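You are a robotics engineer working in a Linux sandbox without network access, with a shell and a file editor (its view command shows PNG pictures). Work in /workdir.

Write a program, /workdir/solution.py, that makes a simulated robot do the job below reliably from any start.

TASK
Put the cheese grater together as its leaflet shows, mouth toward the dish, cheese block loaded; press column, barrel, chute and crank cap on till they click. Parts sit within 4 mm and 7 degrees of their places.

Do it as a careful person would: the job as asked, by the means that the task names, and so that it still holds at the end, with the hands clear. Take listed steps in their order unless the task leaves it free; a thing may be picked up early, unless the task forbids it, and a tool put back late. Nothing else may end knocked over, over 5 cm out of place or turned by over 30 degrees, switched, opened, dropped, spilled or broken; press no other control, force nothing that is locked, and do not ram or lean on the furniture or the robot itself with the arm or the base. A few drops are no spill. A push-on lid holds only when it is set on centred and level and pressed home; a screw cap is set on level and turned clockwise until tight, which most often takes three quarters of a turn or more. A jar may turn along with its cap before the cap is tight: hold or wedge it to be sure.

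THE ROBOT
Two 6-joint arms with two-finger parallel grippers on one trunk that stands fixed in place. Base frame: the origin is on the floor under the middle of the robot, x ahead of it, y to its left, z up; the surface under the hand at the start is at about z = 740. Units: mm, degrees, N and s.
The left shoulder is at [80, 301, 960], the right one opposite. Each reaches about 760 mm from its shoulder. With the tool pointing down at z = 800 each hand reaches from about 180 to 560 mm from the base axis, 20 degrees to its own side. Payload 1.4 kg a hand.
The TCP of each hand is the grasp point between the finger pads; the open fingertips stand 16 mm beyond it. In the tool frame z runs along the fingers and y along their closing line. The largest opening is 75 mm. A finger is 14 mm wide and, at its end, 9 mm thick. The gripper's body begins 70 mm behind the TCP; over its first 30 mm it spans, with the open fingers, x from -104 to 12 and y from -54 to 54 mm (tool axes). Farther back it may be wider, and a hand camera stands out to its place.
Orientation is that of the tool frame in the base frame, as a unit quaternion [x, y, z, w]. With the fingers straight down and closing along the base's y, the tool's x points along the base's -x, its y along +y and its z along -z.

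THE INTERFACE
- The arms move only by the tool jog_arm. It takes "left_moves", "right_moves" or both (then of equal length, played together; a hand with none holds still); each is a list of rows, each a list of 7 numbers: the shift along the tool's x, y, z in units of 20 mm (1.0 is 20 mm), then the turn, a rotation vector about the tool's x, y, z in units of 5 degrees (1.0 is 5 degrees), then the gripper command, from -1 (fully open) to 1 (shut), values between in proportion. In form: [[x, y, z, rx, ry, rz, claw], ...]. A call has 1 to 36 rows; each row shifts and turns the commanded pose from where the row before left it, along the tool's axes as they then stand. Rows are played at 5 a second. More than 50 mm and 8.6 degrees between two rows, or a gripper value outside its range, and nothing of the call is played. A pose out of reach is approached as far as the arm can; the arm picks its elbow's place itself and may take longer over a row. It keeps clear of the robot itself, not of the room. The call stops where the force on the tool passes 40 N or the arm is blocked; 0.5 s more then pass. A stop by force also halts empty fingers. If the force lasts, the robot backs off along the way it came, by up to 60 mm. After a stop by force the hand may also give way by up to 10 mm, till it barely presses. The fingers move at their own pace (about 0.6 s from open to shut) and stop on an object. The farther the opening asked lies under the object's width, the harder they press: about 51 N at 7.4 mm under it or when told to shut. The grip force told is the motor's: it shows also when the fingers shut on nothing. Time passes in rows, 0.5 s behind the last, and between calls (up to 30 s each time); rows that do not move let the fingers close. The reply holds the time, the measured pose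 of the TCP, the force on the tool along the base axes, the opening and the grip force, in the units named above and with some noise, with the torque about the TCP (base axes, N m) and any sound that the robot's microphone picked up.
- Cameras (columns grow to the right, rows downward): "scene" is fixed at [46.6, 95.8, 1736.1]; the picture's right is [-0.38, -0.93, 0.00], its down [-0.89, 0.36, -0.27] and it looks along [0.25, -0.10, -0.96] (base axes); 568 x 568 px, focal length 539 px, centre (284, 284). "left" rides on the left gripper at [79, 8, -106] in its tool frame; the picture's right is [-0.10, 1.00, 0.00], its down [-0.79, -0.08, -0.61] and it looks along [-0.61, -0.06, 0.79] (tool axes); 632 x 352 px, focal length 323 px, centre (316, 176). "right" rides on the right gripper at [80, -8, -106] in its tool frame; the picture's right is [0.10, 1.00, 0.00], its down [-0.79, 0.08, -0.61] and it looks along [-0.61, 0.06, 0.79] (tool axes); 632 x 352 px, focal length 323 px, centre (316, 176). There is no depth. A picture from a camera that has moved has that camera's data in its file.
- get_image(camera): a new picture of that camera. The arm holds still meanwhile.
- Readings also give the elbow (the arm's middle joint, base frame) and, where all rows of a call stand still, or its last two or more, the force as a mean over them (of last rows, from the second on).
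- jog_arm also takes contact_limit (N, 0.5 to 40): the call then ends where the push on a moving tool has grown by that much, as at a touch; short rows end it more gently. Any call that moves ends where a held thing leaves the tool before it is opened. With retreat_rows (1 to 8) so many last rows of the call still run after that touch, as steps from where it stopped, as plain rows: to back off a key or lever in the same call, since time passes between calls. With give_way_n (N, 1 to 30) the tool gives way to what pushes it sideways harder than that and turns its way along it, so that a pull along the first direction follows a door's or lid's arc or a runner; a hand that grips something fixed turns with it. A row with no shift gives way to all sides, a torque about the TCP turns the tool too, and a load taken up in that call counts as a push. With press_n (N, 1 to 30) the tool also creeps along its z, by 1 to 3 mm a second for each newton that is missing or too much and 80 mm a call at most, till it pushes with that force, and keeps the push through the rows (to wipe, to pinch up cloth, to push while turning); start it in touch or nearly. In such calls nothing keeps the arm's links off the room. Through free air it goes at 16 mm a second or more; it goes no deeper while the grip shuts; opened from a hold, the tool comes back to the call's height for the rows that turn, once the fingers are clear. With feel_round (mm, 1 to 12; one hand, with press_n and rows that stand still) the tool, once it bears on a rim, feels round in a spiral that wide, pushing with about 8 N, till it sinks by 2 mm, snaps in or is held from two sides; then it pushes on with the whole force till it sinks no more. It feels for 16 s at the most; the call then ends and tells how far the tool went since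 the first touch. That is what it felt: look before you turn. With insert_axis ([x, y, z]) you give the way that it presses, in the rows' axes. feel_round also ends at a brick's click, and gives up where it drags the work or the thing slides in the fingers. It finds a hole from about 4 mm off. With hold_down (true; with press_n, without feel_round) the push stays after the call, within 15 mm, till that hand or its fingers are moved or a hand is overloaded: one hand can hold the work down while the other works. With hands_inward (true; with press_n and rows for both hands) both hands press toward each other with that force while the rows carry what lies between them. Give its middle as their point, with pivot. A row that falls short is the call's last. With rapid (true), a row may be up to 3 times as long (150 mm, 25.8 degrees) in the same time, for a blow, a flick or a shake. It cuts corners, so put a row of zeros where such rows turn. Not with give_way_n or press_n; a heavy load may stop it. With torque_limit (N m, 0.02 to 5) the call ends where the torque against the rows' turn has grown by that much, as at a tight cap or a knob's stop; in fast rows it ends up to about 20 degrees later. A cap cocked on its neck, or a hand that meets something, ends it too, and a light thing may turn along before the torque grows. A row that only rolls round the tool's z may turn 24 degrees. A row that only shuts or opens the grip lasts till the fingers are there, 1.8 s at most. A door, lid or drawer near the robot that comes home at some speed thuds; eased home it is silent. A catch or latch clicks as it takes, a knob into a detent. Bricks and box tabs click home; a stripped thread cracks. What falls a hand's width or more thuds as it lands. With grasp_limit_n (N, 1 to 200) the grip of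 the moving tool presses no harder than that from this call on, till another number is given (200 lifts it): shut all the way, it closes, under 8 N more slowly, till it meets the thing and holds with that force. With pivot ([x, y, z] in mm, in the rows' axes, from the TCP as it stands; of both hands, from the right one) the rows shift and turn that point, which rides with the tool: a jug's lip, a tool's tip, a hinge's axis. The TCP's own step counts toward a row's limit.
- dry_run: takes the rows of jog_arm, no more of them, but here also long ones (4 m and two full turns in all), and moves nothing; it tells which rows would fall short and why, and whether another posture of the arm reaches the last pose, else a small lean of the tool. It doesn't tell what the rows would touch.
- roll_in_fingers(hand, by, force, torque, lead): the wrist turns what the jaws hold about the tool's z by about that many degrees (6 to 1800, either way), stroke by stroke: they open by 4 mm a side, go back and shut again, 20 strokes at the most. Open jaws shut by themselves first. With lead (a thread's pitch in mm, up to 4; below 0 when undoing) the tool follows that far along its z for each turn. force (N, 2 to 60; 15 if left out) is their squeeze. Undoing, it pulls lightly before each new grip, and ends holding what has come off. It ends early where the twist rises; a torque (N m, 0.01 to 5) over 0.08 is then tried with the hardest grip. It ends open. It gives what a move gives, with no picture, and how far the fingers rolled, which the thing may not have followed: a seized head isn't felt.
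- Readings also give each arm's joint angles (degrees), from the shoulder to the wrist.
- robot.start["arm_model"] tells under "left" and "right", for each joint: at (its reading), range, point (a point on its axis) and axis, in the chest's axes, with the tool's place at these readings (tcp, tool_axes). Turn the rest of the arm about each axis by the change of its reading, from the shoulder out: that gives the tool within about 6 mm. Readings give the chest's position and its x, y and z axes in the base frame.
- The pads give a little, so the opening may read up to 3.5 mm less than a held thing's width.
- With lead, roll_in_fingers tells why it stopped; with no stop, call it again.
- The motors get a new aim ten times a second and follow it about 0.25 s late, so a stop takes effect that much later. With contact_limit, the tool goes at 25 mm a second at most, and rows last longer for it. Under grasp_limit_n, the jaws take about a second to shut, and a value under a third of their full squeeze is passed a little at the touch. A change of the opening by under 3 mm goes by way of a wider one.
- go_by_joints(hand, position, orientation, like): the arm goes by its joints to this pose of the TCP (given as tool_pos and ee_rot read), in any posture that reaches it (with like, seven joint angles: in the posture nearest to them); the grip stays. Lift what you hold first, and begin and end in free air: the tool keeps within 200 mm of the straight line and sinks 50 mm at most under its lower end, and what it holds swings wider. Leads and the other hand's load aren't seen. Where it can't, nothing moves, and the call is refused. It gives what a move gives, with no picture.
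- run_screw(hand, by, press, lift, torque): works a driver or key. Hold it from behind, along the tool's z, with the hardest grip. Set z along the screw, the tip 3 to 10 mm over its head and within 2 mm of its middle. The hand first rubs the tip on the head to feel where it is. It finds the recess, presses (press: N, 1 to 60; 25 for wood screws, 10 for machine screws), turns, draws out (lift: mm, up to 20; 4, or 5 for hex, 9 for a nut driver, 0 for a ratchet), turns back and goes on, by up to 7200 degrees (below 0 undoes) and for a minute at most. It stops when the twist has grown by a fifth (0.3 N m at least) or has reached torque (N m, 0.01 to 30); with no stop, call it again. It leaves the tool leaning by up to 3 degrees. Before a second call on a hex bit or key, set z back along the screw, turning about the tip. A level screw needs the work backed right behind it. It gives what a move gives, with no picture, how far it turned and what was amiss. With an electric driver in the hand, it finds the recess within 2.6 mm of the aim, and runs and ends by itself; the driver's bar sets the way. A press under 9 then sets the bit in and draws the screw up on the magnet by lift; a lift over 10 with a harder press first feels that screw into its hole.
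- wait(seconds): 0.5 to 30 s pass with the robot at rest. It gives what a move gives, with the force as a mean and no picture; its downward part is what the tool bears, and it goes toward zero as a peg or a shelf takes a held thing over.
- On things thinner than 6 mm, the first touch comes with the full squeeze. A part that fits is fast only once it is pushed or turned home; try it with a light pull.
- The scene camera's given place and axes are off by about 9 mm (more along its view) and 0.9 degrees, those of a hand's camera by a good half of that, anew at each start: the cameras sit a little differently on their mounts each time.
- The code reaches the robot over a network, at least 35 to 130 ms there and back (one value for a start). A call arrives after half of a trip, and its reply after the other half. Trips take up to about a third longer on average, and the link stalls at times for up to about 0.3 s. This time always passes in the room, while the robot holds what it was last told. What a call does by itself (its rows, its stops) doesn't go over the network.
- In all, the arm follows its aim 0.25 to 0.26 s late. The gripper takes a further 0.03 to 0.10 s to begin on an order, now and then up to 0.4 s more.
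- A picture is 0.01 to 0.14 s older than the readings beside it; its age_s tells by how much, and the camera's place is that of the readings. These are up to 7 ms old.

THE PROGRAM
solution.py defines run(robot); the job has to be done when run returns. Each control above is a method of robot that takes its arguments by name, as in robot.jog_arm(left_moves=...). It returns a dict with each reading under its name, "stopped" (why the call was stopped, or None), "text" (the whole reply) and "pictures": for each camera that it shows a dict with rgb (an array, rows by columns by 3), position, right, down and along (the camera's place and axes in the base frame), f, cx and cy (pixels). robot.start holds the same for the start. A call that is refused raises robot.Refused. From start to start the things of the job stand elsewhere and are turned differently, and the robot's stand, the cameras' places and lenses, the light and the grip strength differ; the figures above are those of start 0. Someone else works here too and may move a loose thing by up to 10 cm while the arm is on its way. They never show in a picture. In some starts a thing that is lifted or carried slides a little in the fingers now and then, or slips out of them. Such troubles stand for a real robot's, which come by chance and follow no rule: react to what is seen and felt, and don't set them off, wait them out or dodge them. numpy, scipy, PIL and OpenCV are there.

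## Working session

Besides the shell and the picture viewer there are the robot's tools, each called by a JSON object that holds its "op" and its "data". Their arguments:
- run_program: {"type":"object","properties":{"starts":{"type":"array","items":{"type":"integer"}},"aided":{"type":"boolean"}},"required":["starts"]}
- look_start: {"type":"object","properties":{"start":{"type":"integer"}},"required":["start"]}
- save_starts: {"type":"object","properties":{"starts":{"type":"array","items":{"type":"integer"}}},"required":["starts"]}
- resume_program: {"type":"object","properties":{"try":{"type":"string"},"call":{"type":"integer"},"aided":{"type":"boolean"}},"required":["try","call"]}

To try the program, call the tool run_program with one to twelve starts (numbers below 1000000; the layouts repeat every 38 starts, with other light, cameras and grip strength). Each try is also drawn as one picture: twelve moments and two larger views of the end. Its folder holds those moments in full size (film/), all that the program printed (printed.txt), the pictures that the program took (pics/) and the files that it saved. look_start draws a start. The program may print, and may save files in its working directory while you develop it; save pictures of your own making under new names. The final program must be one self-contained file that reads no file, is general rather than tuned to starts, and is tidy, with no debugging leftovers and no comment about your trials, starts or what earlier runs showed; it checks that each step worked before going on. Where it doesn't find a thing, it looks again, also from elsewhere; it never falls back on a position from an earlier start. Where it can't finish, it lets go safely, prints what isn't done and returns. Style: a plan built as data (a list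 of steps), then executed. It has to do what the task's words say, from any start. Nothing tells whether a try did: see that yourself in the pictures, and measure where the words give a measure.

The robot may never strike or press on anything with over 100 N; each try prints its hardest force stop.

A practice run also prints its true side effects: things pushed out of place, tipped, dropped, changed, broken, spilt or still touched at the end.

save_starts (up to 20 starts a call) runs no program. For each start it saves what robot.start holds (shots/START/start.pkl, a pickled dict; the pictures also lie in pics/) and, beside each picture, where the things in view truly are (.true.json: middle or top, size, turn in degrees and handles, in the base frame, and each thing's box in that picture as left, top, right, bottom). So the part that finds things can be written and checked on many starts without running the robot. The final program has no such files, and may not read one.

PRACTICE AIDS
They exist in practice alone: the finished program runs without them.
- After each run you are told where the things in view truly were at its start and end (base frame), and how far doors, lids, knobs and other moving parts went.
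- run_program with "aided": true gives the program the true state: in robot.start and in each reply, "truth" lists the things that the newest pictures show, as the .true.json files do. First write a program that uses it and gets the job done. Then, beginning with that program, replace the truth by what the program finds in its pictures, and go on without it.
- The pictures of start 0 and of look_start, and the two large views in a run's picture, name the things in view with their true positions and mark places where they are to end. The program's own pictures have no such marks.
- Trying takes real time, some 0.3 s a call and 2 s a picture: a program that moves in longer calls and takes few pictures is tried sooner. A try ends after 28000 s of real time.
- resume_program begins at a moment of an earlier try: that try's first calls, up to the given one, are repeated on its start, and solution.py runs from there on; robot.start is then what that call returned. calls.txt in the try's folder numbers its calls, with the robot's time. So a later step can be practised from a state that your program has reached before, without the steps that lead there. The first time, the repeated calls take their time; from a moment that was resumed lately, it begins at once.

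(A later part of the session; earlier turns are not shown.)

```bash
cd /workdir; cat dev/sm.sh; W=170 dev/sm.sh 033_start168 | head -120
```

```text
#!/bin/bash
# sm.sh RUNDIR [pattern]: compact, de-duplicated summary
grep "${2:-SETBACK\|CHOOSE\|SEATED\|STAND\|MOVED\|PRESS [m]\|CRASH}" runs/$1/log.txt | sed 's/truth@.*z \[[0-9., ]*\]//; s/<run_path>.Setback://; s/\.0\([], ]\)/\1/g; s/ tilt 0//; s/  */ /g; s/ [0-9]*s\]/]/' | cut -c1-${W:-150} | awk '{k=$0; sub(/^\[[0-9]*\]/,"",k); if(!s[k]++) print}'
[51] STAND [468.3 141.2 740.1] yaw 179 -> [460. 160. 740.] yaw -114 tilt 0 ['barrel'] 
[51] CHOOSE barrel [434.8 255.9 740. ] yaw -160 take 37 end 37 direct 37 stops 1 score 37
[89] STAND [468.2 141.5 740.2] yaw 179 -> [460. 160. 740.] yaw -114 tilt 0 [] 
[131] CHOOSE dish [438.3 -84.4 740. ] yaw 1 take 37 end 37 direct 37 stops 1 score 37
[135] MOVED dish 131 [462, -84, 757] -47 -> 135 [413, -162, 757] -35
[135] SETBACK seize < pick < fetch < fit < attempt :: the dish is not where it was
[142] CHOOSE dish [ 390.3 -162.6 740.1] yaw 1 take 37 end 37 direct 37 stops 1 score 37
[201] SEATED dish True False [-1.1 1.2 0.5 -0.6 0.3 -0. ] 
[201] CHOOSE column [502.9 364.2 740. ] yaw 72 take -inf end 37 direct -inf stops 1 score -inf
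[201] CHOOSE column [502.9 364.2 740. ] yaw 72 take 26 end 37 direct 26 stops 1 score 27
[201] CHOOSE column [502.9 364.2 740. ] yaw 72 take 26 end 37 direct -inf stops 37 score 27
[201] CHOOSE drum [533.1 291.9 739.9] yaw 9 take 36 end 37 direct 32 stops 1 score 32
[236] CHOOSE column [503.2 364.6 740. ] yaw 72 take 26 end 37 direct -inf stops 19 score 18
[236] CHOOSE column [503.2 364.6 740. ] yaw 72 take 26 end 37 direct 26 stops 1 score 27
[236] CHOOSE pusher [433.6 16.3 740.1] yaw 7 take 37 end 37 direct 37 stops 1 score 37
[276] CHOOSE column [503. 364.7 740. ] yaw 72 take 27 end 37 direct 27 stops 1 score 28
[334] SEATED column True True [ 0.1 -0.4 3.5 -0.1 -0.6 0.1] 
[334] CHOOSE barrel [350.9 268.8 740. ] yaw 80 take 37 end 35 direct 35 stops 1 score 36
[407] SEATED barrel True True [-0.4 0.7 0.9 0.5 0.8 0.1] 
[417] CHOOSE drum [425. -80.5 740.1] yaw 173 take 37 end 34 direct -inf stops 309 score 23
[436] SETBACK inspect < pick < fetch < fit < attempt :: the drum has slid in the fingers
[468] CHOOSE drum [401.1 6.2 740. ] yaw -125 take 37 end 34 direct -inf stops 309 score 27
[522] CHOOSE drum [309.4 158.6 767.9] yaw -39 tilt 92 take 37 end 34 direct 31 stops 1 score 31
[610] MOVED drum 591 [469, 122, 860] -26 -> 610 [465, 113, 860] -27 tilt 90
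[610] SEATED drum True False [ 1.1 0.1 0.1 0.3 -0.6 -0. ] 
[620] CHOOSE crank [652.8 -11.1 739.7] yaw 102 take 16 end 36 direct -inf stops 19 score 17
[620] CHOOSE crank [652.8 -11.1 739.7] yaw 102 take 22 end 36 direct -inf stops 19 score 17
[659] CHOOSE crank [394. 18.4 740. ] yaw 78 take 35 end 36 direct -4 stops 19 score 26
[698] CHOOSE crank [394.4 18.6 740. ] yaw 120 take 34 end 36 direct 32 stops 1 score 33
[727] SETBACK inspect < pick < fetch < fit < attempt :: the crank is not seen in the fingers
[740] SETBACK step_to < creep < line_up < set_down < put_away < recover :: the right hand met something
[798] CHOOSE crank [ 247.6 -299.3 1029.6] yaw -36 tilt 93 take 37 end 36 direct 34 stops 1 score 34
[803] SETBACK seize < pick < fetch < fit < attempt :: the crank is not where it was
[839] SETBACK turns_for < step_to < creep < withdraw < set_down < put_away :: the right hand does not reach there
[841] SETBACK turns_for < step_to < creep < withdraw < recover < attempt :: the right hand does not reach there
[859] CHOOSE crank [393.1 17.1 740. ] yaw 120 truth@859 [730, -231, 11] yaw -133 tilt 86 z [-3, 26] take 34 end 35 direct 32 stops 1 score 33
[1013] SETBACK find_parts < attempt :: not found: crank
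```

```bash
cd /workdir; awk '/^\[(69[89]|7[0-9][0-9]|8[0-4][0-9])\]/' runs/033_start168/log.txt | cut -c1-230 | grep -v "SLIDE" | head -110; ls runs/033_start168 | head -30
```

```text
calls.txt
ck_0000.bin
ck_0051.bin
ck_0089.bin
ck_0128.bin
ck_0131.bin
ck_0135.bin
ck_0142.bin
ck_0201.bin
ck_0334.bin
ck_0407.bin
ck_0458.bin
ck_0610.bin
ck_0788.bin
ck_0849.bin
ck_0863.bin
ck_1013.bin
ck_1163.bin
ck_1313.bin
ck_1464.bin
film
film.png
log.txt
look_0022.jpg
look_0025.jpg
look_0028.jpg
look_0031.jpg
look_0035.jpg
look_0038.jpg
look_0041.jpg
```

```bash
cd /workdir; grep -E "^\[(7[0-9][0-9]|8[0-4][0-9]) " runs/033_start168/log.txt | cut -c1-200 | grep -v "SLIDE" | head -100
```

```text
[700 1000s]  jog r 1 sum [0. 0. 0. 0. 0. 0.] at [417.7 -27.3 815.4] F [1.9 1.3 0.1] gap 35.8  
[701 1000s] LOOK r chute:0.81/237/2 pusher:0.63/187/1 crank:0.90/114/0 foot:0.90/67/1 | miss [] lost []
[702 1002s]  jog r 2 sum [-0.   0.4 13.2  0.1 -0.1  0.3] at [416.3 -21.7 804.4] F [-3.2 -2.3  0.9] gap 35.8  
[702 1002s]   step r miss [-0.4 -0.8 -0.2] 0.3 lag [ 0.   0.   0.5 -0.9  0.7  0.2]
[703 1003s]  jog r 2 sum [-1.3 -0.2 13.1  0.2 -0.2  0.4] at [415.6 -18.3 792.3] F [ 0.  -0.4  1.9] gap 35.8  
[703 1003s]   step r miss [-0.9 -0.4  0.2] 0.4 lag [-0.  -0.   0.6 -0.7  0.2  0.3]
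[704 1004s]  jog r 2 sum [-0.5 -0.6 13.5  0.2  0.   0.4] at [413.2 -15.8 778.7] F [-0.2 -0.4  2.3] gap 35.8  
[704 1004s]   step r miss [0.3 0.9 2.1] 0.5 lag [ 0.1  0.  -0.1 -0.4  0.2  0.2]
[705 1005s]  jog r 1 sum [0. 0. 0. 0. 0. 0.] at [413.5 -15.7 778.6] F [ 0.2 -0.5  2. ] gap 35.8  
[706 1005s] LOOK r chute:0.78/197/5 pusher:0.61/164/2 crank:0.89/106/2 foot:0.87/56/1 | miss [] lost []
[707 1007s]  jog r 2 sum [ 0.2 -0.9  9.7  0.2  0.   0.1] at [410.2 -13.7 769.7] F [-0.5  0.1  1.9] gap 35.8  
[707 1007s]   step r miss [ 2.6 -0.   2.4] 0.2 lag [-0.   0.4 -1.   0.4  0.2  0.2]
[708 1008s]  jog r 2 sum [ 1.4  0.7  5.8  0.4  0.  -0.3] at [409.3  -9.2 764.9] F [-4.1 -0.6  1.8] gap 35.8  
[708 1008s]   step r miss [ 1.6 -1.1  0.4] 0.4 lag [-0.1  0.2 -0.4  0.5  0.2  0.1]
[709 1009s]  jog r 2 sum [-0.2  2.7  8.6 -0.8 -0.1 -0.1] at [408.6  -4.3 757.7] F [-4.6 -2.   2.2] gap 35.8  
[709 1009s]   step r miss [ 0.3 -2.7  0.9] 0.4 lag [-0.2 -0.1  0.7 -0.9  0.2  0.1]
[710 1010s]  jog r 2 sum [-1.1 -0.6 -2.5 -0.2 -0.  -1. ] at [410.3  -5.8 758.3] F [5.2 2.1 1.3] gap 35.8  
[710 1010s]   step r miss [-1.3 -1.2  0.3] 0.4 lag [-0.1 -0.3  0.3 -0.3  0.4 -0.9]
[711 1011s]  jog r 2 sum [-0.3 -1.4 -0.2  0.1  0.  -0. ] at [410.3  -6.1 758.4] F [5.3 2.4 0.7] gap 35.8  
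[711 1011s]   step r miss [-1.3 -1.   0.2] 0.5 lag [-0.  -0.2  0.1  0.2  0.6 -0.9]
[712 1012s]  jog r 2 sum [-0.8 -2.8  1.2  0.9  0.1  0.5] at [408.7  -6.9 758.3] F [-3.  -1.   0.5] gap 35.8  
[712 1012s]   step r miss [ 0.2 -0.2  0.3] 0.3 lag [-0.2  0.3 -0.4  0.8  0.3 -0.8]
[713 1013s]  jog r 3 sum [0. 0. 0. 0. 0. 0.] at [408.3  -7.  758.3] F [-1.1  0.1  1.3] gap 21.3 {'grasp_limit_n': 200} 
[714 1014s]  jog r 3 sum [ 10.5   0.5 -22.7  -0.2  -0.   -0. ] at [406.9  -9.  778. ] F [ 5.7  2.  -2.2] gap 21.3  
[714 1014s]   step r miss [1.5 1.9 2.8] 0.3 lag [-0.  -0.2 -0.6  0.8  0.1 -0.3]
[715 1016s]  jog r 3 sum [ 11.5   2.  -22.6  -0.3  -0.   -0.3] at [408.3  -7.4 803.1] F [ 3.   1.  -2.2] gap 21.0  
[715 1016s]   step r miss [0.  0.3 0.2] 0.3 lag [ 0.2 -0.2 -0.2  0.6  0.1 -0.2]
[716 1016s]  jog r 1 sum [0. 0. 0. 0. 0. 0.] at [408.2  -7.4 803.2] F [ 2.7  1.7 -2.2] gap 20.9  
[717 1016s] LOOK r chute:0.81/237/1 pusher:0.68/185/1 foot:0.88/89/0 column:0.98/12/0 | miss ['crank'] lost [] crank(s0.46 n103 u4 c0.89 v0.68)
[717 1016s]    held [ 20.5   0.   28.  176.8   0.   34. ]
[718 1018s]  jog r 1 sum [0. 0. 0. 0. 0. 0.] at [407.9  -7.  802.8] F [ 2.5  1.2 -2.2] gap 20.9  
[719 1018s] LOOK r chute:0.80/237/3 pusher:0.67/185/4 foot:0.88/89/0 column:0.96/12/0 | miss ['crank'] lost [] crank(s0.48 n144 u9 c0.94 v0.72)
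[719 1018s]    held [ 20.5   0.   28.  176.8   0.   34. ]
[720 1020s]  jog r 1 sum [0. 0. 0. 0. 0. 0.] at [408.1  -6.9 802.9] F [ 2.5  0.8 -2.3] gap 20.9  
[721 1020s] LOOK r chute:0.81/237/2 pusher:0.67/185/2 foot:0.88/89/0 column:0.97/12/0 | miss ['crank'] lost [] crank(s0.52 n129 u6 c0.94 v0.81)
[721 1020s]    held [ 16.1   0.   39.1 176.8   0.   34. ]
[722 1021s]  jog r 1 sum [0. 0. 0. 0. 0. 0.] at [408.   -6.7 803.3] F [ 3.   1.4 -2.4] gap 20.9  
[723 1021s] LOOK r chute:0.80/237/2 pusher:0.66/185/2 foot:0.88/89/0 column:0.97/12/0 | miss ['crank'] lost [] crank(s0.51 n135 u2 c0.94 v0.87)
[723 1021s]    held [ 11.7   0.   50.3 176.8   0.   34. ]
[724 1023s]  jog r 1 sum [0. 0. 0. 0. 0. 0.] at [408.2  -6.7 803.3] F [ 2.4  0.3 -2.3] gap 20.9  
[725 1023s] LOOK r chute:0.81/237/0 pusher:0.66/185/2 foot:0.88/89/0 column:0.97/12/0 | miss ['crank'] lost [] crank(s0.42 n128 u1 c0.93 v0.85)
[725 1023s]    held [  7.3   0.1  61.4 176.8   0.   34. ]
[726 1024s]  jog r 1 sum [0. 0. 0. 0. 0. 0.] at [408.2  -6.8 803.5] F [ 3.5  1.9 -1.9] gap 20.9  
[727 1024s] LOOK r chute:0.81/237/0 pusher:0.68/185/1 foot:0.88/90/0 column:0.97/12/0 | miss ['crank'] lost [] crank(s0.34 n131 u1 c0.92 v0.89)
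[727 1024s]    held [  2.9   0.1  72.6 176.8   0.   34. ]
[727 1024s] SETBACK inspect < pick < fetch < fit < attempt :: <run_path>.Setback: the crank is not seen in the fingers
[728 1026s]  jog r 1 sum [0. 0. 0. 0. 0. 0.] at [408.1  -6.8 803.7] F [ 2.1  0.9 -0.8] gap 20.9  
[729 1026s] LOOK r chute:0.81/237/1 pusher:0.67/185/1 crank:0.63/150/3 foot:0.88/90/0 column:0.97/12/0 | miss [] lost []
[729 1026s]    held [   2.4   -0.5   41.7 -155.8    1.4  -89.6]
[730 1028s]  jog r 2 sum [-1.2 -1.  -0.2  0.1  0.3 -0.2] at [408.3  -6.9 803.7] F [ 2.7  1.6 -1.9] gap 20.9  
[731 1029s]  jog r 1 sum [0. 0. 0. 0. 0. 0.] at [408.3  -6.9 803.8] F [ 0.6  1.5 -1.3] gap 20.9  
[732 1029s] LOOK r chute:0.81/237/1 pusher:0.68/185/1 crank:0.72/149/1 foot:0.88/90/0 column:0.97/12/0 | miss [] lost []
[732 1029s]    held [   1.4   -0.4   41.3 -153.4    1.1  -93.3]
[733 1031s]  jog r 3 sum [-4.3  5.2  3.7 -1.5  5.7 -0.5] at [412.4  -8.5 799.9] F [-5.5 -1.5  1.7] gap 20.9  
[733 1031s]   step r miss [-4.   0.6 -1.7] 1.2 lag [-0.1  0.5  0.2 -0.5 -1.4 -0.4]
[734 1032s]  jog r 3 sum [-3.9 -1.3  5.2 -0.1  6.4  0.2] at [410.9 -10.  792.6] F [-5.9 -0.9  1.3] gap 20.9  
[734 1032s]   step r miss [-1.8  0.7 -1. ] 0.8 lag [-0.   0.4 -0.2 -0.1 -0.7 -0.3]
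[735 1033s]  jog r 4 sum [-4.2 -3.1  4.5  0.7  6.1  0.9] at [411.6 -10.1 785.4] F [-5.9 -1.3  1.6] gap 20.9  
[735 1033s]   step r miss [-1.7 -0.2  0.2] 0.6 lag [-0.  -0.5  1.2 -0.3 -0.8  0.1]
[736 1035s]  jog r 4 sum [-5.8 -2.5  3.4 -0.1  6.2  0.5] at [409.6 -11.4 779.3] F [-6.5 -1.4  1.4] gap 20.9  
[736 1035s]   step r miss [ 0.7 -0.2 -0.1] 0.3 lag [-0.2  0.   0.2  0.  -0.5 -0.3]
[737 1036s]  jog r 4 sum [-5.6 -0.2  2.2 -0.3  5.9  0.1] at [411.  -12.3 784.1] F [-1.5 -3.  13.9] gap 20.9  
[737 1036s]   step r miss [ -0.4  -0.8 -12. ] 1.7 lag [ 0.1  1.1 -0.4 -0.6  0.9 -0.4]
[738 1037s]  jog r 2 sum [ 3.9  0.8 -3.  -0.2  0.4  0.2] at [411.  -12.3 784.8] F [-3.9 -2.8  9.9] gap 20.9  
[739 1038s]  jog r 2 sum [ 3.2  0.7 -2.4 -0.1  0.3  0.2] at [411.2 -12.8 785.7] F [-5.2 -3.   8.3] gap 20.9  
[740 1039s]  jog r 2 sum [ 1.7  0.5 -2.2  0.2  0.4  0.2] at [411.5 -13.2 786.4] F [ 2.  -0.8  3.6] gap 20.9  
[740 1039s] SETBACK step_to < creep < line_up < set_down < put_away < recover :: <run_path>.Setback: the right hand met something
[741 1041s]  jog r 4 sum [ 2.9  0.6 -0.2  0.  -5.7 -0.2] at [409.1 -12.  786.5] F [ 3.4  0.2 -2.7] gap 20.9  
[741 1041s]   step r miss [ 1.9 -0.1  2.7] 0.6 lag [ 0.1 -0.7  0.1 -0.5  0.9  0.8]
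[742 1042s]  jog r 4 sum [ 3.3  0.9 -1.9  0.  -5.5 -0.2] at [409.2 -10.8 790.5] F [ 6.9  1.  -2.6] gap 20.9  
[742 1042s]   step r miss [ 1.2 -0.4  1.6] 0.4 lag [ 0.1 -0.4  0.1 -0.6  0.9  0.8]
[743 1044s]  jog r 3 sum [ 3.4  0.6 -2.1 -0.1 -5.3 -0. ] at [409.2 -10.  795.4] F [ 5.7  0.1 -2.8] gap 20.9  
[743 1044s]   step r miss [ 0.7 -0.1 -0.4] 0.1 lag [ 0.  -0.2  0.2 -0.8  0.6  0.8]
[744 1045s]  jog r 3 sum [ 2.5  0.3 -0.9  0.2 -5.1 -0.2] at [409.2  -9.1 797.1] F [ 6.5  1.5 -1.9] gap 20.9  
[744 1045s]   step r miss [0.2 0.1 0.8] 0.3 lag [ 0.1 -0.1 -0.  -0.3  0.7  0.5]
[745 1046s]  jog r 3 sum [ 3.1  0.6 -2.  -0.1 -5.3 -0.1] at [408.9  -8.  800.7] F [ 5.6  1.8 -2.5] gap 20.9  
[745 1046s]   step r miss [-0.1  0.   0.1] 0.2 lag [ 0.1 -0.2  0.2 -0.7  0.4  0.6]
[746 1047s]  jog r 3 sum [ 2.  -0.2 -1.7  0.1 -5.2 -0.3] at [407.8  -7.9 802.7] F [ 1.4  0.4 -2. ] gap 20.9  
[746 1047s]   step r miss [0.5 1.  1. ] 0.3 lag [ 0.1 -0.  -0.2 -0.3  0.3  0.6]
[747 1048s]  jog r 1 sum [0. 0. 0. 0. 0. 0.] at [409.4  -7.5 803.4] F [ 0.4 -0.6 -1.6] gap 20.9  
[748 1048s] LOOK r chute:0.82/237/1 pusher:0.68/186/1 crank:0.72/149/0 foot:0.89/86/0 | miss [] lost []
[748 1048s]    held [   1.5   -0.4   41.  -153.2    0.9  -93.7]
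[749 1054s]  jog r 18 sum [-32.5  -7.1  -9.9  -9.7  41.1   6.9] at [412.5 -12.5 802.2] F [-7.  -0.1  2.6] gap 20.9  
[750 1055s]  jog r 1 sum [0. 0. 0. 0. 0. 0.] at [412.5 -12.6 802.5] F [-7.6 -0.3  1.3] gap 20.9  
[751 1055s] LOOK r foot:0.68/328/3 chute:0.83/194/1 pusher:0.57/167/2 crank:0.72/151/8 dish:0.78/93/2 column:0.78/111/5 cap:0.81/53/1 barrel:0.89/15/0 | miss [] lost []
[751 1055s]    held [  -1.     0.    42.2 -150.4    0.2  -98.3]
[752 1057s]  jog r 3 sum [-9.3  0.9  2.  -0.2  1.2 -0.3] at [415.6 -14.  804.1] F [-7.1 -3.1 10. ] gap 20.9  
[752 1057s]   step r miss [ -2.7   0.1 -13. ] 2.0 lag [ 0.2 -0.1  1.8 -2.7  1.   0.4]
[753 1058s]  jog r 3 sum [-19.1  -2.1   9.5   0.3  -0.5  -0.2] at [418.  -14.6 805.2] F [-3.1 -8.5 25.6] gap 20.9  
[753 1058s]   step r miss [ -6.6  -0.5 -25.9] 4.4 lag [ 0.7  1.6 -0.4 -3.1  4.6  1.1]
[754 1059s]  jog r 2 sum [11.4  2.3 -7.2 -1.   2.2  0.4] at [418.7 -15.2 808. ] F [ 5.2 -3.7 17.4] gap 20.9  
[755 1060s]  jog r 2 sum [ 9.   1.6 -6.1 -1.   2.1  0.3] at [419.9 -16.2 810.6] F [-5.9 -2.5  9.1] gap 20.9  
[756 1061s]  jog r 2 sum [ 6.3  2.  -5.1 -0.8  1.6  0.3] at [421.7 -17.5 813.4] F [7.7 0.3 4.4] gap 20.9  
[757 1062s]  jog r 2 sum [ 2.   0.9 -2.8 -0.9  1.2  0.1] at [422.8 -18.6 814.4] F [ 5.4 -0.4  3.4] gap 20.9  
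[758 1064s]  jog r 2 sum [ 0.5  0.7 -1.7 -0.6  0.7  0.1] at [424.2 -20.  816.1] F [3.1 0.  3.2] gap 20.9  
[758 1064s] SETBACK step_to < creep < line_up < set_down < put_away < recover :: <run_path>.Setback: the right hand met something
[759 1064s]  jog l 2 sum [-1.6  0.5  0.2 -0.3 -0.3 -0.2] at [ 230.5  300.9 1072.8] F [-0.2 -0.3  0.2] gap 74.6  
[759 1064s]  jog r 2 sum [ 0.2  0.2 -1.2 -0.4  0.5  0.1] at [424.5 -20.4 816. ] F [ 0.2 -0.6  4.1] gap 20.9  
[760 1066s]  jog l 2 sum [-1.1  0.5  0.2 -0.3 -0.2 -0.1] at [ 230.1  300.9 1072.7] F [0.4 0.  1.4] gap 74.6  
[760 1066s]  jog r 2 sum [ 0.4  0.4 -0.9 -0.3  0.3 -0. ] at [425.2 -21.3 815.6] F [-6.1  0.4  5.6] gap 20.9  
```

```bash
cd /workdir; cat dev/mont.py; rm -f view/a.png; python dev/mont.py runs/033_start168 706 717 729 751; cat src/c_parts.py
```

```text
import sys,cv2,numpy as np,os
d=sys.argv[1]; ims=[]
for n in sys.argv[2:]:
    im=cv2.imread(f'{d}/look_{int(n):04d}.jpg'); s=1.0 if len(sys.argv)<=3 else .62
    im=cv2.resize(im,None,fx=s,fy=s,interpolation=cv2.INTER_AREA); cv2.putText(im,n,(5,18),0,.6,(0,0,255),2); ims.append(im)
if len(ims)>1 and len(ims)%2: ims.append(ims[0]*0)
cv2.imwrite('/workdir/view/a.png',ims[0] if len(ims)==1 else np.vstack([np.hstack(ims[k:k+2]) for k in range(0,len(ims),2)]))
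# ---------------------------------------------------------------- the parts
# Each has its origin in the middle of the face that it stands on.

WOOD, RED, YELLOW, PALE, DARK, BLUE = range(6)


def catalogue():
    s = {name: Shape() for name in (*LOOKS, "square")}
    s["square"].SPACING, s["cap"].SPACING = 0.8, 1.3
    s["foot"].prism([(85, 50, 0), (85, 50, 17.1)], bevel=2.7)
    s["foot"].prism([(11, 11, 17.1), (11, 11, 33.7), (9, 9, 35.7)], shift(45), bevel=0.3, stands=True)
    s["foot"].lathe([(35, 17.1), (29.8, 17.1), (29.8, 13.1), (0, 13.1)], shift(-35.5), rims=[1])
    s["dish"].lathe([(0, 0), (25.3, 0), (36, 34), (32.9, 34), (24.8, 4.8), (0, 4.8)], bevel=1.0,
                    bore=[(24.8, 4.8), (33.2, 35)])
    s["column"].prism([(17, 17, 0), (17, 17, 54)], bevel=0.7)
    s["column"].prism([(11, 11, 54), (11, 11, 67), (9, 9, 69)], bevel=0.3, stands=True)
    s["barrel"].lathe([(26.6, -27), (26.6, -32), (29.5, -32), (29.5, 32), (6.4, 32), (6.4, 28)],
                      shift(z=48) @ spin(Y, 90), bore=[(26.6, -33), (26.6, 28)])
    s["barrel"].prism([(19.8, 16.9, 68), (19.8, 16.9, 86)], shift(4), hole=(16.8, 13.9), rims=[1])
    s["barrel"].prism([(16.7, 16.2, 0), (16.7, 16.2, 28)], shift(4), rims=[0])
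    s["drum"].lathe([(21.7, 9), (21.7, 0), (27.2, 0), (27.2, 9.7), (0, 9.7)])
    s["drum"].lathe([(0, 9.7), (25, 9.7), (25, 64.1), (25, 66.5), (22.7, 68.8), (0, 68.8)], bevel=0.3, rims=[2, 3, 4])
    s["drum"].lathe([(0, 68.8), (6, 68.8), (6, 76.3), (0, 76.3)])
    s["drum"].lathe([(0, 76.3), (4, 76.3), (4, 85), (0, 85)], rims=[], smooth=[])
    s["square"].prism([(4, 4, 76.3), (4, 4, 85)], bevel=0.3, stands=True)
    s["drum"].lathe([(0, 85), (3.4, 85), (3.4, 96), (0, 96)], bevel=1.0, rims=[2])
    s["crank"].prism([(11, 11, 0), (11, 11, 9.9)], shift(-25.2), hole=(4.4, 4.4))
    s["crank"].prism([(25.5, 8.1, 0), (25.5, 8.1, 5.8)], shift(9.4), bevel=1.0)
    s["crank"].lathe([(0, 5.8), (5.3, 5.8), (10, 26.5), (8.5, 37.7), (0, 37.7)], shift(26.2), bevel=2.0, rims=[1, 3])
    s["cap"].lathe([(0, 0), (10.2, 0), (10.2, 14.7), (0, 14.7)], bevel=1.3)
    s["chute"].prism([(23.5, 20.4, 0), (23.5, 20.4, 42.8)], hole=(16.9, 13.9))
    s["cheese"].prism([(14.9, 11.9, 0), (14.9, 11.9, 35.9)], bevel=1.3)
    s["pusher"].prism([(15.8, 13.1, 0), (15.8, 13.1, 51.3)], rims=[0])
    s["pusher"].prism([(21.8, 18.8, 50.3), (21.8, 18.8, 61.6)], bevel=3.2)
    s["hopper"].lathe([(0, 0), (55, 0), (79, 60), (75, 60), (50, 3), (0, 3)], rims=[2, 3], smooth=[], bore=[(50, 3), (75.5, 61)])
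    s["hopper"].block(shift(113), (37, 11), (0, 62))
    return {name: shape.done() for name, shape in s.items()}


# For each: the colours that its mark shows, the main one first; its other colours; the mark, a level ring
# (x, y, z, radius); the turn after which it looks the same; the share of its edges that a picture should bear out.
LOOKS = {
    "foot": ((DARK,), (PALE, BLUE), (0, 0, 17, 28), 360, 0.62),
    "hopper": ((PALE, WOOD, DARK, BLUE), (), (0, 0, 60, 40), 1, 0.55),
    "barrel": ((RED,), (DARK,), (0, 0, 55, 22), 360, 0.58),
    "drum": ((PALE,), (WOOD, DARK), (0, 0, 69, 17), 1, 0.5),
    "dish": ((PALE,), (BLUE, DARK), (0, 0, 34, 22), 1, 0.55),
    "pusher": ((RED,), (), (0, 0, 58, 14), 180, 0.6),
    "chute": ((PALE,), (WOOD, DARK), (0, 0, 43, 19), 180, 0.58),
    "column": ((PALE,), (WOOD, DARK), (0, 0, 62, 8), 90, 0.48),
    "cheese": ((YELLOW,), (), (0, 0, 28, 8), 180, 0.67),
    "crank": ((RED,), (PALE, DARK), (26.2, 0, 30, 5), 360, 0.62),
    "cap": ((RED,), (), (0, 0, 12, 6), 1, 0.65),
}

# The turns (rotation vectors) by which each may come to lie when it is not upright.
TOPPLES = {
    "barrel": [(73, 0, 0), (-73, 0, 0), (109, 0, 0), (-109, 0, 0), (0, 90, 0), (0, -90, 0), (180, 0, 0)],
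    "drum": [(0, 92.2, 0)],
    "dish": [(180, 0, 0), (0, 72.5, 0)],
    "pusher": [(83.5, 0, 0), (0, 83.2, 0), (180, 0, 0)],
    "chute": [(90, 0, 0), (0, 90, 0), (180, 0, 0)],
    "column": [(0, 90, 0)],
    "cheese": [(90, 0, 0), (0, 90, 0)],
    "crank": [(87, 5, 0), (-87, 5, 0), (0, -152.7, 0), (0, 87, 0)],
    "cap": [(0, 90, 0), (180, 0, 0)],
}

# Two parts look alike either way up, but for a socket underneath: points just inside its rim, and just outside.
RING = spokes(36)
SQUARE_RING = RING / np.abs(RING).max(1, keepdims=True)
SOCKETS = {"cap": np.array([1.8 * RING, 6 * RING]), "chute": SQUARE_RING * np.array([[[18.6, 15.7, 0]], [[21.6, 18.6, 0]]])}

# A finger's outline in the tool frame, from its inner face outward: along its back, and along the far edge of its pad.
FINGER_BACK = np.array([[6.6, 2.1, 14], [7.25, 2.3, 10], [7.45, 3.2, 4], [7.43, 4.67, -4], [7.34, 6.05, -12],
                        [7.77, 8.59, -20], [7.71, 12.08, -28], [7.75, 15.36, -36], [7.73, 18.73, -44], [8.03, 21.7, -52]])
FINGER_EDGE = np.array([[-5.19, 0, 14], [-9.94, 0, 10], [-15.22, 0, 4], [-21.02, 0, -4], [-25.93, 0, -12],
                        [-31.13, 0, -20], [-36.29, 0, -28], [-41.76, 0, -36], [-47.76, 0, -44]])
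FINGER_TIP = np.array([[5.3, 0.3, 16], [5.3, 1.7, 16]])


def both_fingers(points, gap):
    return [(points + Y * gap / 2) * (1, side, 1) for side in (1, -1)]


def finger_shape(gap):
    shape = Shape()
    for outline in (FINGER_BACK, FINGER_EDGE, FINGER_TIP):
        for points in both_fingers(outline, gap):
            for p, q in zip(points, points[1:]):
                shape.line(p, q, X, -Z, 0.0)
    shape.solid(grid((-9, -8), (0, 1), (-80, -79)))
    return shape.done()
```

View /workdir/view/a.png

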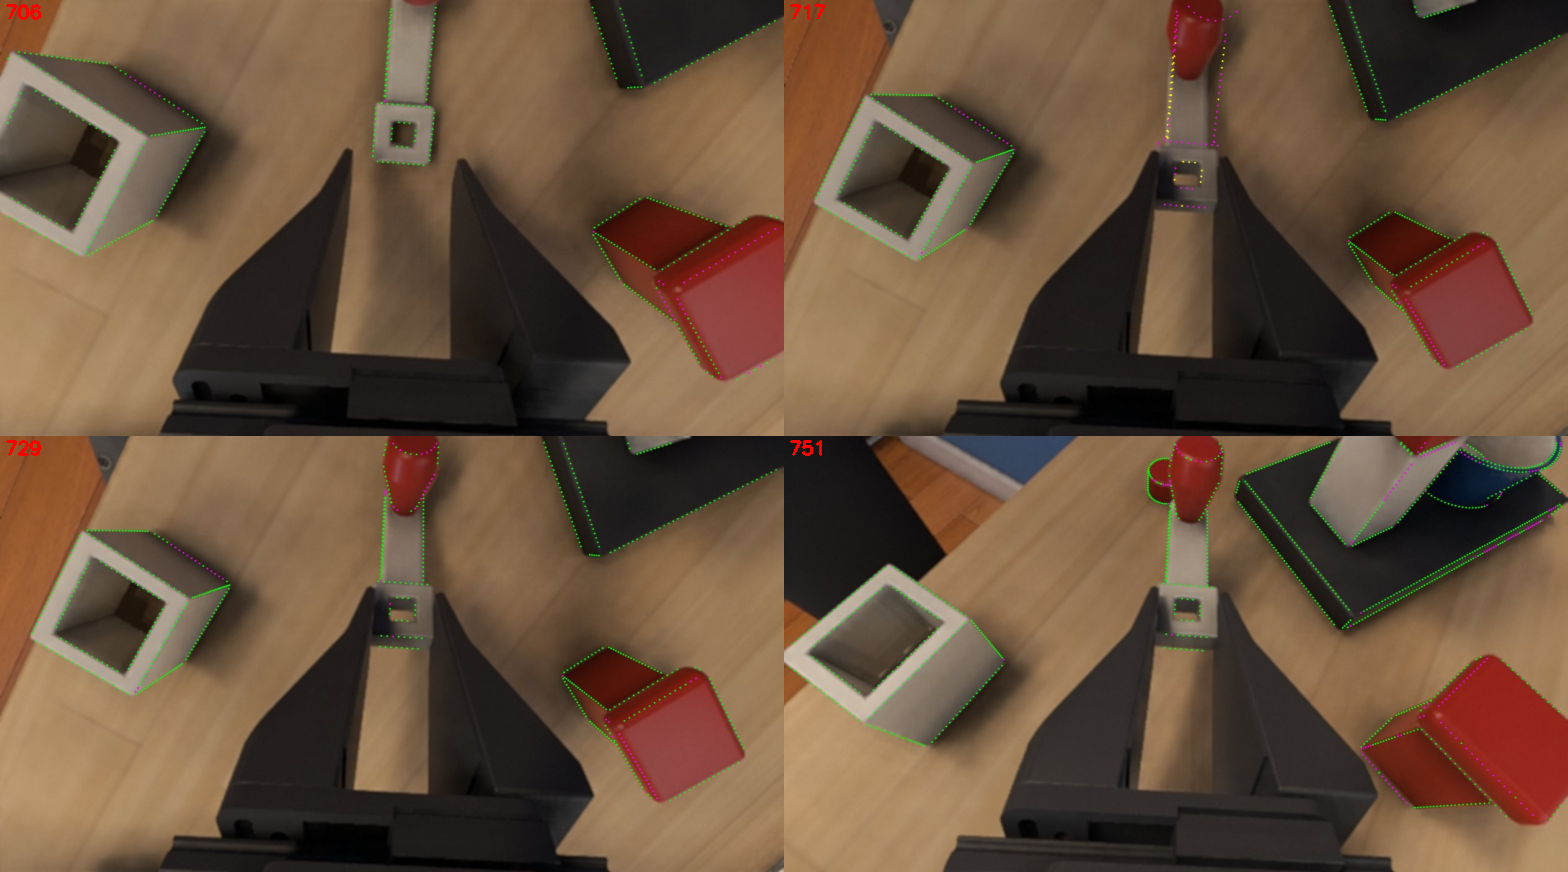

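```bash
cd /workdir; cat src/g_space.py src/h_grasps.py
```

```text
# ---------------------------------------------------------------- free space
# The arm and the hand are sets of balls (x, y, z, radius).

OPEN = 75.0
LINK_BALLS = {
    1: [(0, 0, z, 48) for z in (60, 130, 200)],
    2: [(0, 0, 0, 62)] + [(-60, 0, z, 44) for z in (20, 70, 120, 170, 220)],
    3: [(0, 0, 0, 48), (0, 0, 40, 42), (0, 0, 74, 42), (-50, 0, 74, 42)],
}
PALM_BALLS = np.array([(x, y, -85, 20) for x in (-89, -60, -31, -3) for y in (-45, -15, 15, 45)]
                      + [(-44, 0, z, 38) for z in (-115, -145)] + [(-84, 0, -120, 22)]
                      + [(x, 0, -113, 15) for x in (10, 35, 60)] + [(85 + 7 * k, y, -114 + 5.5 * k, 19) for k in (-1, 1) for y in (-13, 13)], float)


def block_balls(end, far, thickness):
    """Balls that fill a block of a finger from its end back, and small ones along the edges of that end."""
    big, small = thickness / 2, thickness / 6
    inside = np.linspace(7.5 - big, far + big, int((7.5 - far) / big / 1.4) + 1)
    along = np.linspace(7.5 - small, far + small, int((7.5 - far) / 13) + 2)
    return ([(x, big, end - big, big) for x in inside] + [(x, thickness - small, end - small, small) for x in along]
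            + [(far + small, y, end - small, small) for y in (small + 1, big)])


FINGER_BALLS = np.array([(x, 4.5, 11.5, 4.5) for x in (3, -3)] + [(x, 4.5, -7, 4.5) for x in (3, -7, -17, -27)]
                        + block_balls(5.7, -32, 9) + block_balls(-12.6, -52, 18) + block_balls(-32.5, -82, 24.5)
                        + [(x, 12, -60, 12) for x in np.linspace(-4.5, -94, 6)])


def finger_balls(gap):
    return np.vstack([(FINGER_BALLS + (0, gap / 2, 0, 0)) * (1, side, 1, 1) for side in (1, -1)])


def carried(T, balls):
    balls = np.asarray(balls, float)
    centres = apply(T, balls[:, :3])
    return np.concatenate([centres, np.broadcast_to(balls[:, 3:], centres.shape[:-1] + (1,))], -1)


def arm_balls(frames, extra):
    """The balls of the links, of the palm and of what else rides with the tool."""
    links = [carried(frames[link], balls) for link, balls in LINK_BALLS.items()]
    return np.concatenate(links + [carried(frames[-1], np.vstack([PALM_BALLS, extra]))], -2)


class Room:
    """The table and what stands round it. Until they are seen, the wall and the leaflet are taken to be near."""

    def __init__(self):
        self.wall, self.leaflet, self.mill = 420.0, 580.0, -180.0
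        self.borders = {BLUE: np.zeros((0, 3)), PALE: np.zeros((0, 3))}

    def study(self, view, camera, things):
        """Measures where the table's wood meets the blue wall and the white leaflet, leaving out these things."""
        colours = np.where(view.blocked | view.silhouette(view.screens + things), -1, view.colours.astype(int))
        wood = cv2.morphologyEx(np.uint8(colours == WOOD), cv2.MORPH_OPEN, np.ones((9, 9)))
        if camera[2, 3] < TABLE + 250:
            return
        for colour in self.borders:
            _, labels, sizes, _ = cv2.connectedComponentsWithStats(np.uint8(colours == colour))
            large = np.uint8((sizes[labels, cv2.CC_STAT_AREA] > 5000) & (labels > 0))
            points = on_level(view, camera, np.argwhere(wood & grown(large, 5))[:, ::-1], TABLE)
            x, y, _ = points.T
            chosen = (y > 350) & (x > 250) & (x < 700) if colour == BLUE else (x > 540) & (y > -130) & (y < 400)
            self.borders[colour] = np.vstack([self.borders[colour], points[chosen]])
        if self.seen(BLUE):
            self.wall = np.median(self.borders[BLUE][:, 1])
        if self.seen(PALE):
            self.leaflet = np.percentile(self.borders[PALE][:, 0], 30)

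    def seen(self, colour):
        return len(self.borders[colour]) > (300 if colour == BLUE else 600)

    def distance(self, points):
        x, y, z = np.moveaxis(points, -1, 0)
        ramp = (self.leaflet - x) * 0.89 + (z - TABLE) * 0.45
        return np.min([self.wall - 6 - y, np.maximum(ramp - 6, z - TABLE - 275), np.maximum(y - self.mill, z - TABLE - 105),
                       np.maximum(x - 172, z - 880), np.hypot(x, y) - 70], 0)


class Space:
    """Tells how far sets of balls keep from the room, from some parts and from other balls."""

    def __init__(self, room, placed, balls=None):
        self.room, self.balls = room, balls
        self.placed = [(shape, inv(there), apply(there, shape.middle)) for shape, there in placed]
        self.top = max((apply(there, shape.corners)[:, 2].max() for shape, there in placed), default=TABLE)

    def clearance(self, balls, enough=20.0, table=True):
        flat = balls.reshape(-1, 4)
        centres, (x, y, z, radii) = flat[:, :3], flat.T.copy()
        gaps = np.minimum(self.room.distance(centres), z - TABLE if table else np.inf) - radii
        low = np.flatnonzero(z - radii < self.top + enough)
        x, y, z, reach = x[low], y[low], z[low], radii[low] + enough
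        for shape, into, (a, b, c) in self.placed:
            near = low[(x - a) ** 2 + (y - b) ** 2 + (z - c) ** 2 < (1.25 * shape.radius + reach) ** 2]
            gaps[near] = np.minimum(gaps[near], shape.distance(apply(into, centres[near])) - radii[near])
        if self.balls is not None:
            big = self.balls[self.balls[:, 3] > 7]
            gaps = np.minimum(gaps, (cdist(big[:, :3], centres) - big[:, 3:]).min(0) - radii - 12)
        return np.minimum(gaps.reshape(balls.shape[:-1]).min(-1), enough)


def joint_line(a, b, degrees):
    return np.linspace(a, b, int(np.abs((b - a) * (1.5, 1.5, 1.2, 0.8, 0.6, 0.5)).max() / degrees) + 2)


def find_route(clearance, start, goal, rng):
    """Joint angles to pass through, found by growing a tree from either end; `clearance` rates arrays of them."""
    ends = clearance(np.array([start, goal]))

    def free(a, b):
        line = joint_line(a, b, 1.5)
        wanted = [end - 2 + 2.5 * np.abs(line - q).max(1) for end, q in zip(ends, (start, goal))]
        return np.all(clearance(line) > np.minimum(np.min(wanted, 0), 18))

    trees, route = [[[start]], [[goal]]], [start, goal] if free(start, goal) else None
    for attempt in range(900):
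        if route:
            break
        aim = start + (goal - start) * rng.uniform(-0.1, 1.1) + rng.normal(size=6) * (10 + attempt / 15) * (0.6, 1, 1, 1, 1, 1)
        aim = np.clip(aim - (0, 10, 0, 0, 0, 0), LOWEST + (5, 5, 30, 5, 15, 5), HIGHEST - (5, 5, 5, 5, 15, 5))
        reached = []
        for tree in trees:
            branch = min(tree, key=lambda branch: norm(branch[-1] - aim))
            near = branch[-1] + (aim - branch[-1]) * min(1, 12 / norm(aim - branch[-1]))
            if free(branch[-1], near):
                reached += [branch + [aim]] * int(free(near, aim))
                tree.append(branch + [aim if reached and reached[-1][0] is branch[0] else near])
        if len(reached) == 2:
            route = reached[0] + reached[1][-2::-1]
    if route is None:
        return None
    route = [q for a, b in zip(route, route[1:]) for q in np.linspace(a, b, 5)[:-1]] + [goal]
    for _ in range(60):
        i, j = sorted(rng.integers(len(route), size=2))
        if j > i + 1 and free(route[i], route[j]):
            del route[i + 1:j]
    return route
# ---------------------------------------------------------------- grasps

HOVER = 55.0
STEEP = (0, 15, 23, 30, 37, 44, 50)


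@dataclass
class Grip:
    """Fingers round `point`, closing along `across`, with the point `depth` beyond the TCP; `flat` if on flat faces.

    The hand may be tilted from the part's upright about the closing line, either way, by each of `tilts`."""
    point: tuple
    across: np.ndarray
    width: float
    depth: float = 0.0
    cost: float = 0.0
    flat: bool = True
    tilts: tuple = (*range(0, 181, 15), 22, 37, 52)


GRIPS = {
    "foot": [Grip((45, 0, 25), axis, 22, 12, tilts=(0, 15, 30)) for axis in (X, Y)],
    "dish": [*(Grip(tuple(31.4 * out + 24 * Z), 0.957 * out - 0.29 * Z, 4, 10, flat=False) for out in spokes(12)),
             Grip((0, 0, 8), Y, 60, 10, 8, False)],
    "column": [Grip((0, 0, z), axis, 34, 0, cost) for axis in (X, Y) for z, cost in ((38, 0), (22, 2))],
    "barrel": [Grip((4, 0, 52), Y, 59, flat=False), Grip((4, 0, 80), Y, 33.8, 11, 6), Grip((0, 0, 48), X, 64, 26, 8)],
    "drum": [Grip((0, 0, z), axis, width, depth, 0, False, (10, 30, 42, 54, 60, 90, 105, 120, 135, 150))
             for axis in (X, Y) for z, width, depth in ((52, 50, 0), (5, 54.4, 8))],
    "flange": [Grip((0, 0, -9), Y, 47, 9)],
    "crank": [Grip((-25.2, 0, 7.5), Y, 22, 12), Grip((-25.2, 0, 10.6), Y, 22, 12, 1, tilts=(30,)), Grip((6, 0, 3), Y, 16.2, 11, 6),
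              Grip((26.2, 0, 27), X, 20, 10, 8, False), *(Grip((26.2, 0, 27), out, 20, 10, 8, False, STEEP) for out in spokes(16)[1:8])],
    "cap": [*(Grip((0, 0, z), out, 20.2, 12, cost, False, tilts) for out in spokes(20)[:10] for z, cost, tilts in ((8.5, 0, STEEP), (10.6, 2, (30,)))),
            Grip((0, 0, 6.5), Y, 20.2, 12, 4, False)],
    "chute": [Grip((0, 0, z), axis, width, depth, depth) for z, depth in ((28, 0), (10, 8)) for axis, width in ((Y, 40.8), (X, 47))],
    "cheese": [Grip((0, 0, z), axis, width, 10) for z in (6, 30) for axis, width in ((Y, 23.8), (X, 29.8))],
    "pusher": [Grip((0, 0, 54), Y, 37.6, 4), Grip((0, 0, 54), X, 43.6, 4), Grip((0, 0, 28), Y, 26.2, 8), Grip((0, 0, 28), X, 31.6, 8)],
}


class Grasps:
    """Every way of holding one part: the tool's poses in the part's frame, and which can take it `standing` on the table."""

    def __init__(self, name, shape):
        rows = []
        for grip in GRIPS[name]:
            for across in (grip.across, -grip.across):
                down = unit(across * across[2] - Z)
                frame = pose(grip.point, np.c_[np.cross(across, down), across, down])
                for tilt in np.unique(np.outer((1, -1), grip.tilts) % 360):
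                    rows.append((frame @ spin(Y, tilt) @ shift(z=-grip.depth), grip.width, grip.cost, grip.flat))
        poses, widths, costs, flats = map(np.array, zip(*rows))
        gaps = np.minimum(widths + (20 if name == "dish" else 14), OPEN)
        opened, shut = (np.array([finger_balls(gap) for gap in openings]) for openings in (gaps, widths))
        fits = (shape.distance(apply(poses, PALM_BALLS[:, :3])) > PALM_BALLS[:, 3]).all(1)
        if name == "dish":
            x, y, z = np.moveaxis(apply(poses, opened[..., :3]), -1, 0)
            astride = (np.hypot(np.hypot(x, y) - 34.5, z - 33) > opened[..., 3] + 5).all(1) & (poses[:, 2, 2] < -0.7)
            fits &= np.where(widths < 10, astride, poses[:, 2, 2] > 0.55)
        else:
            fits &= (shape.distance(apply(poses, shut[..., :3])) > shut[..., 3] - 1).all(1)
        self.poses, self.widths, self.gaps, self.costs, self.flats = (values[fits] for values in (poses, widths, gaps, costs, flats))
        self.fingers = np.hstack([opened, shut])[fits]
        self.balls = np.hstack([self.fingers, np.broadcast_to(PALM_BALLS, (len(self.fingers), *PALM_BALLS.shape))]).swapaxes(1, 2)
        self.standing = self.heights(self.poses[None])[0] > 0.5

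    def heights(self, tools):
        """How high the lowest point of the hand is, for sets of one pose for each grasp."""
        return (tools[..., 2, :3].swapaxes(0, 1) @ self.balls[:, :3] - self.balls[:, 3:]).min(-1).T + tools[..., 2, 3]

    def shun(self, grasp):
        """Makes a grasp, and those much like it, a poorer choice."""
        distances, angles = apart(self.poses, grasp)
        self.costs = self.costs + 6 * ((distances < 6) & (angles < 10))

    def rate(self, hand, space, places, away):
        """How well the hand can hold the part at each of its places with each grasp, and come and go along `away`."""
        if len(places) > 20:
            return np.vstack([self.rate(hand, space, places[k:k + 20], away) for k in range(0, len(places), 20)])
        tools = places[:, None] @ self.poses
        scores = np.full(tools.shape[:2], -np.inf)
        at, grasp = np.nonzero(self.heights(tools) > TABLE)
        if len(at):
            tools = tools[at, grasp]
            joints = hand.joints_at(np.stack([tools, pose(away) @ tools, tools @ shift(z=-HOVER)]))
            ease = leeway(joints).min(0)
            at, grasp, tools, joints, ease = at[ease > 4], grasp[ease > 4], tools[ease > 4], joints[:, ease > 4], ease[ease > 4]
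        if len(at):
            fingers = self.fingers[grasp]
            tips = space.clearance(np.concatenate([apply(tools, fingers[..., :3]), fingers[..., 3:]], -1), 6)
            midway = carried(np.stack([pose(away / 2) @ tools, tools @ shift(z=-HOVER / 2)]), PALM_BALLS)
            body = np.vstack([space.clearance(arm_balls(hand.frames_at(joints), np.zeros((0, 4)))), space.clearance(midway)]).min(0)
            score = np.minimum(ease, 18) + tips + 0.7 * np.minimum(body, 18) - self.costs[grasp]
            score += 3 * np.minimum(body - 4, 0) + 8 * np.minimum(tips - 1, 0) + 0.08 * np.minimum(joints[0, :, 2] - 70, 0)
            scores[at, grasp] = np.where((tips > 0) & (body > -5), score, -np.inf)
        return scores
```

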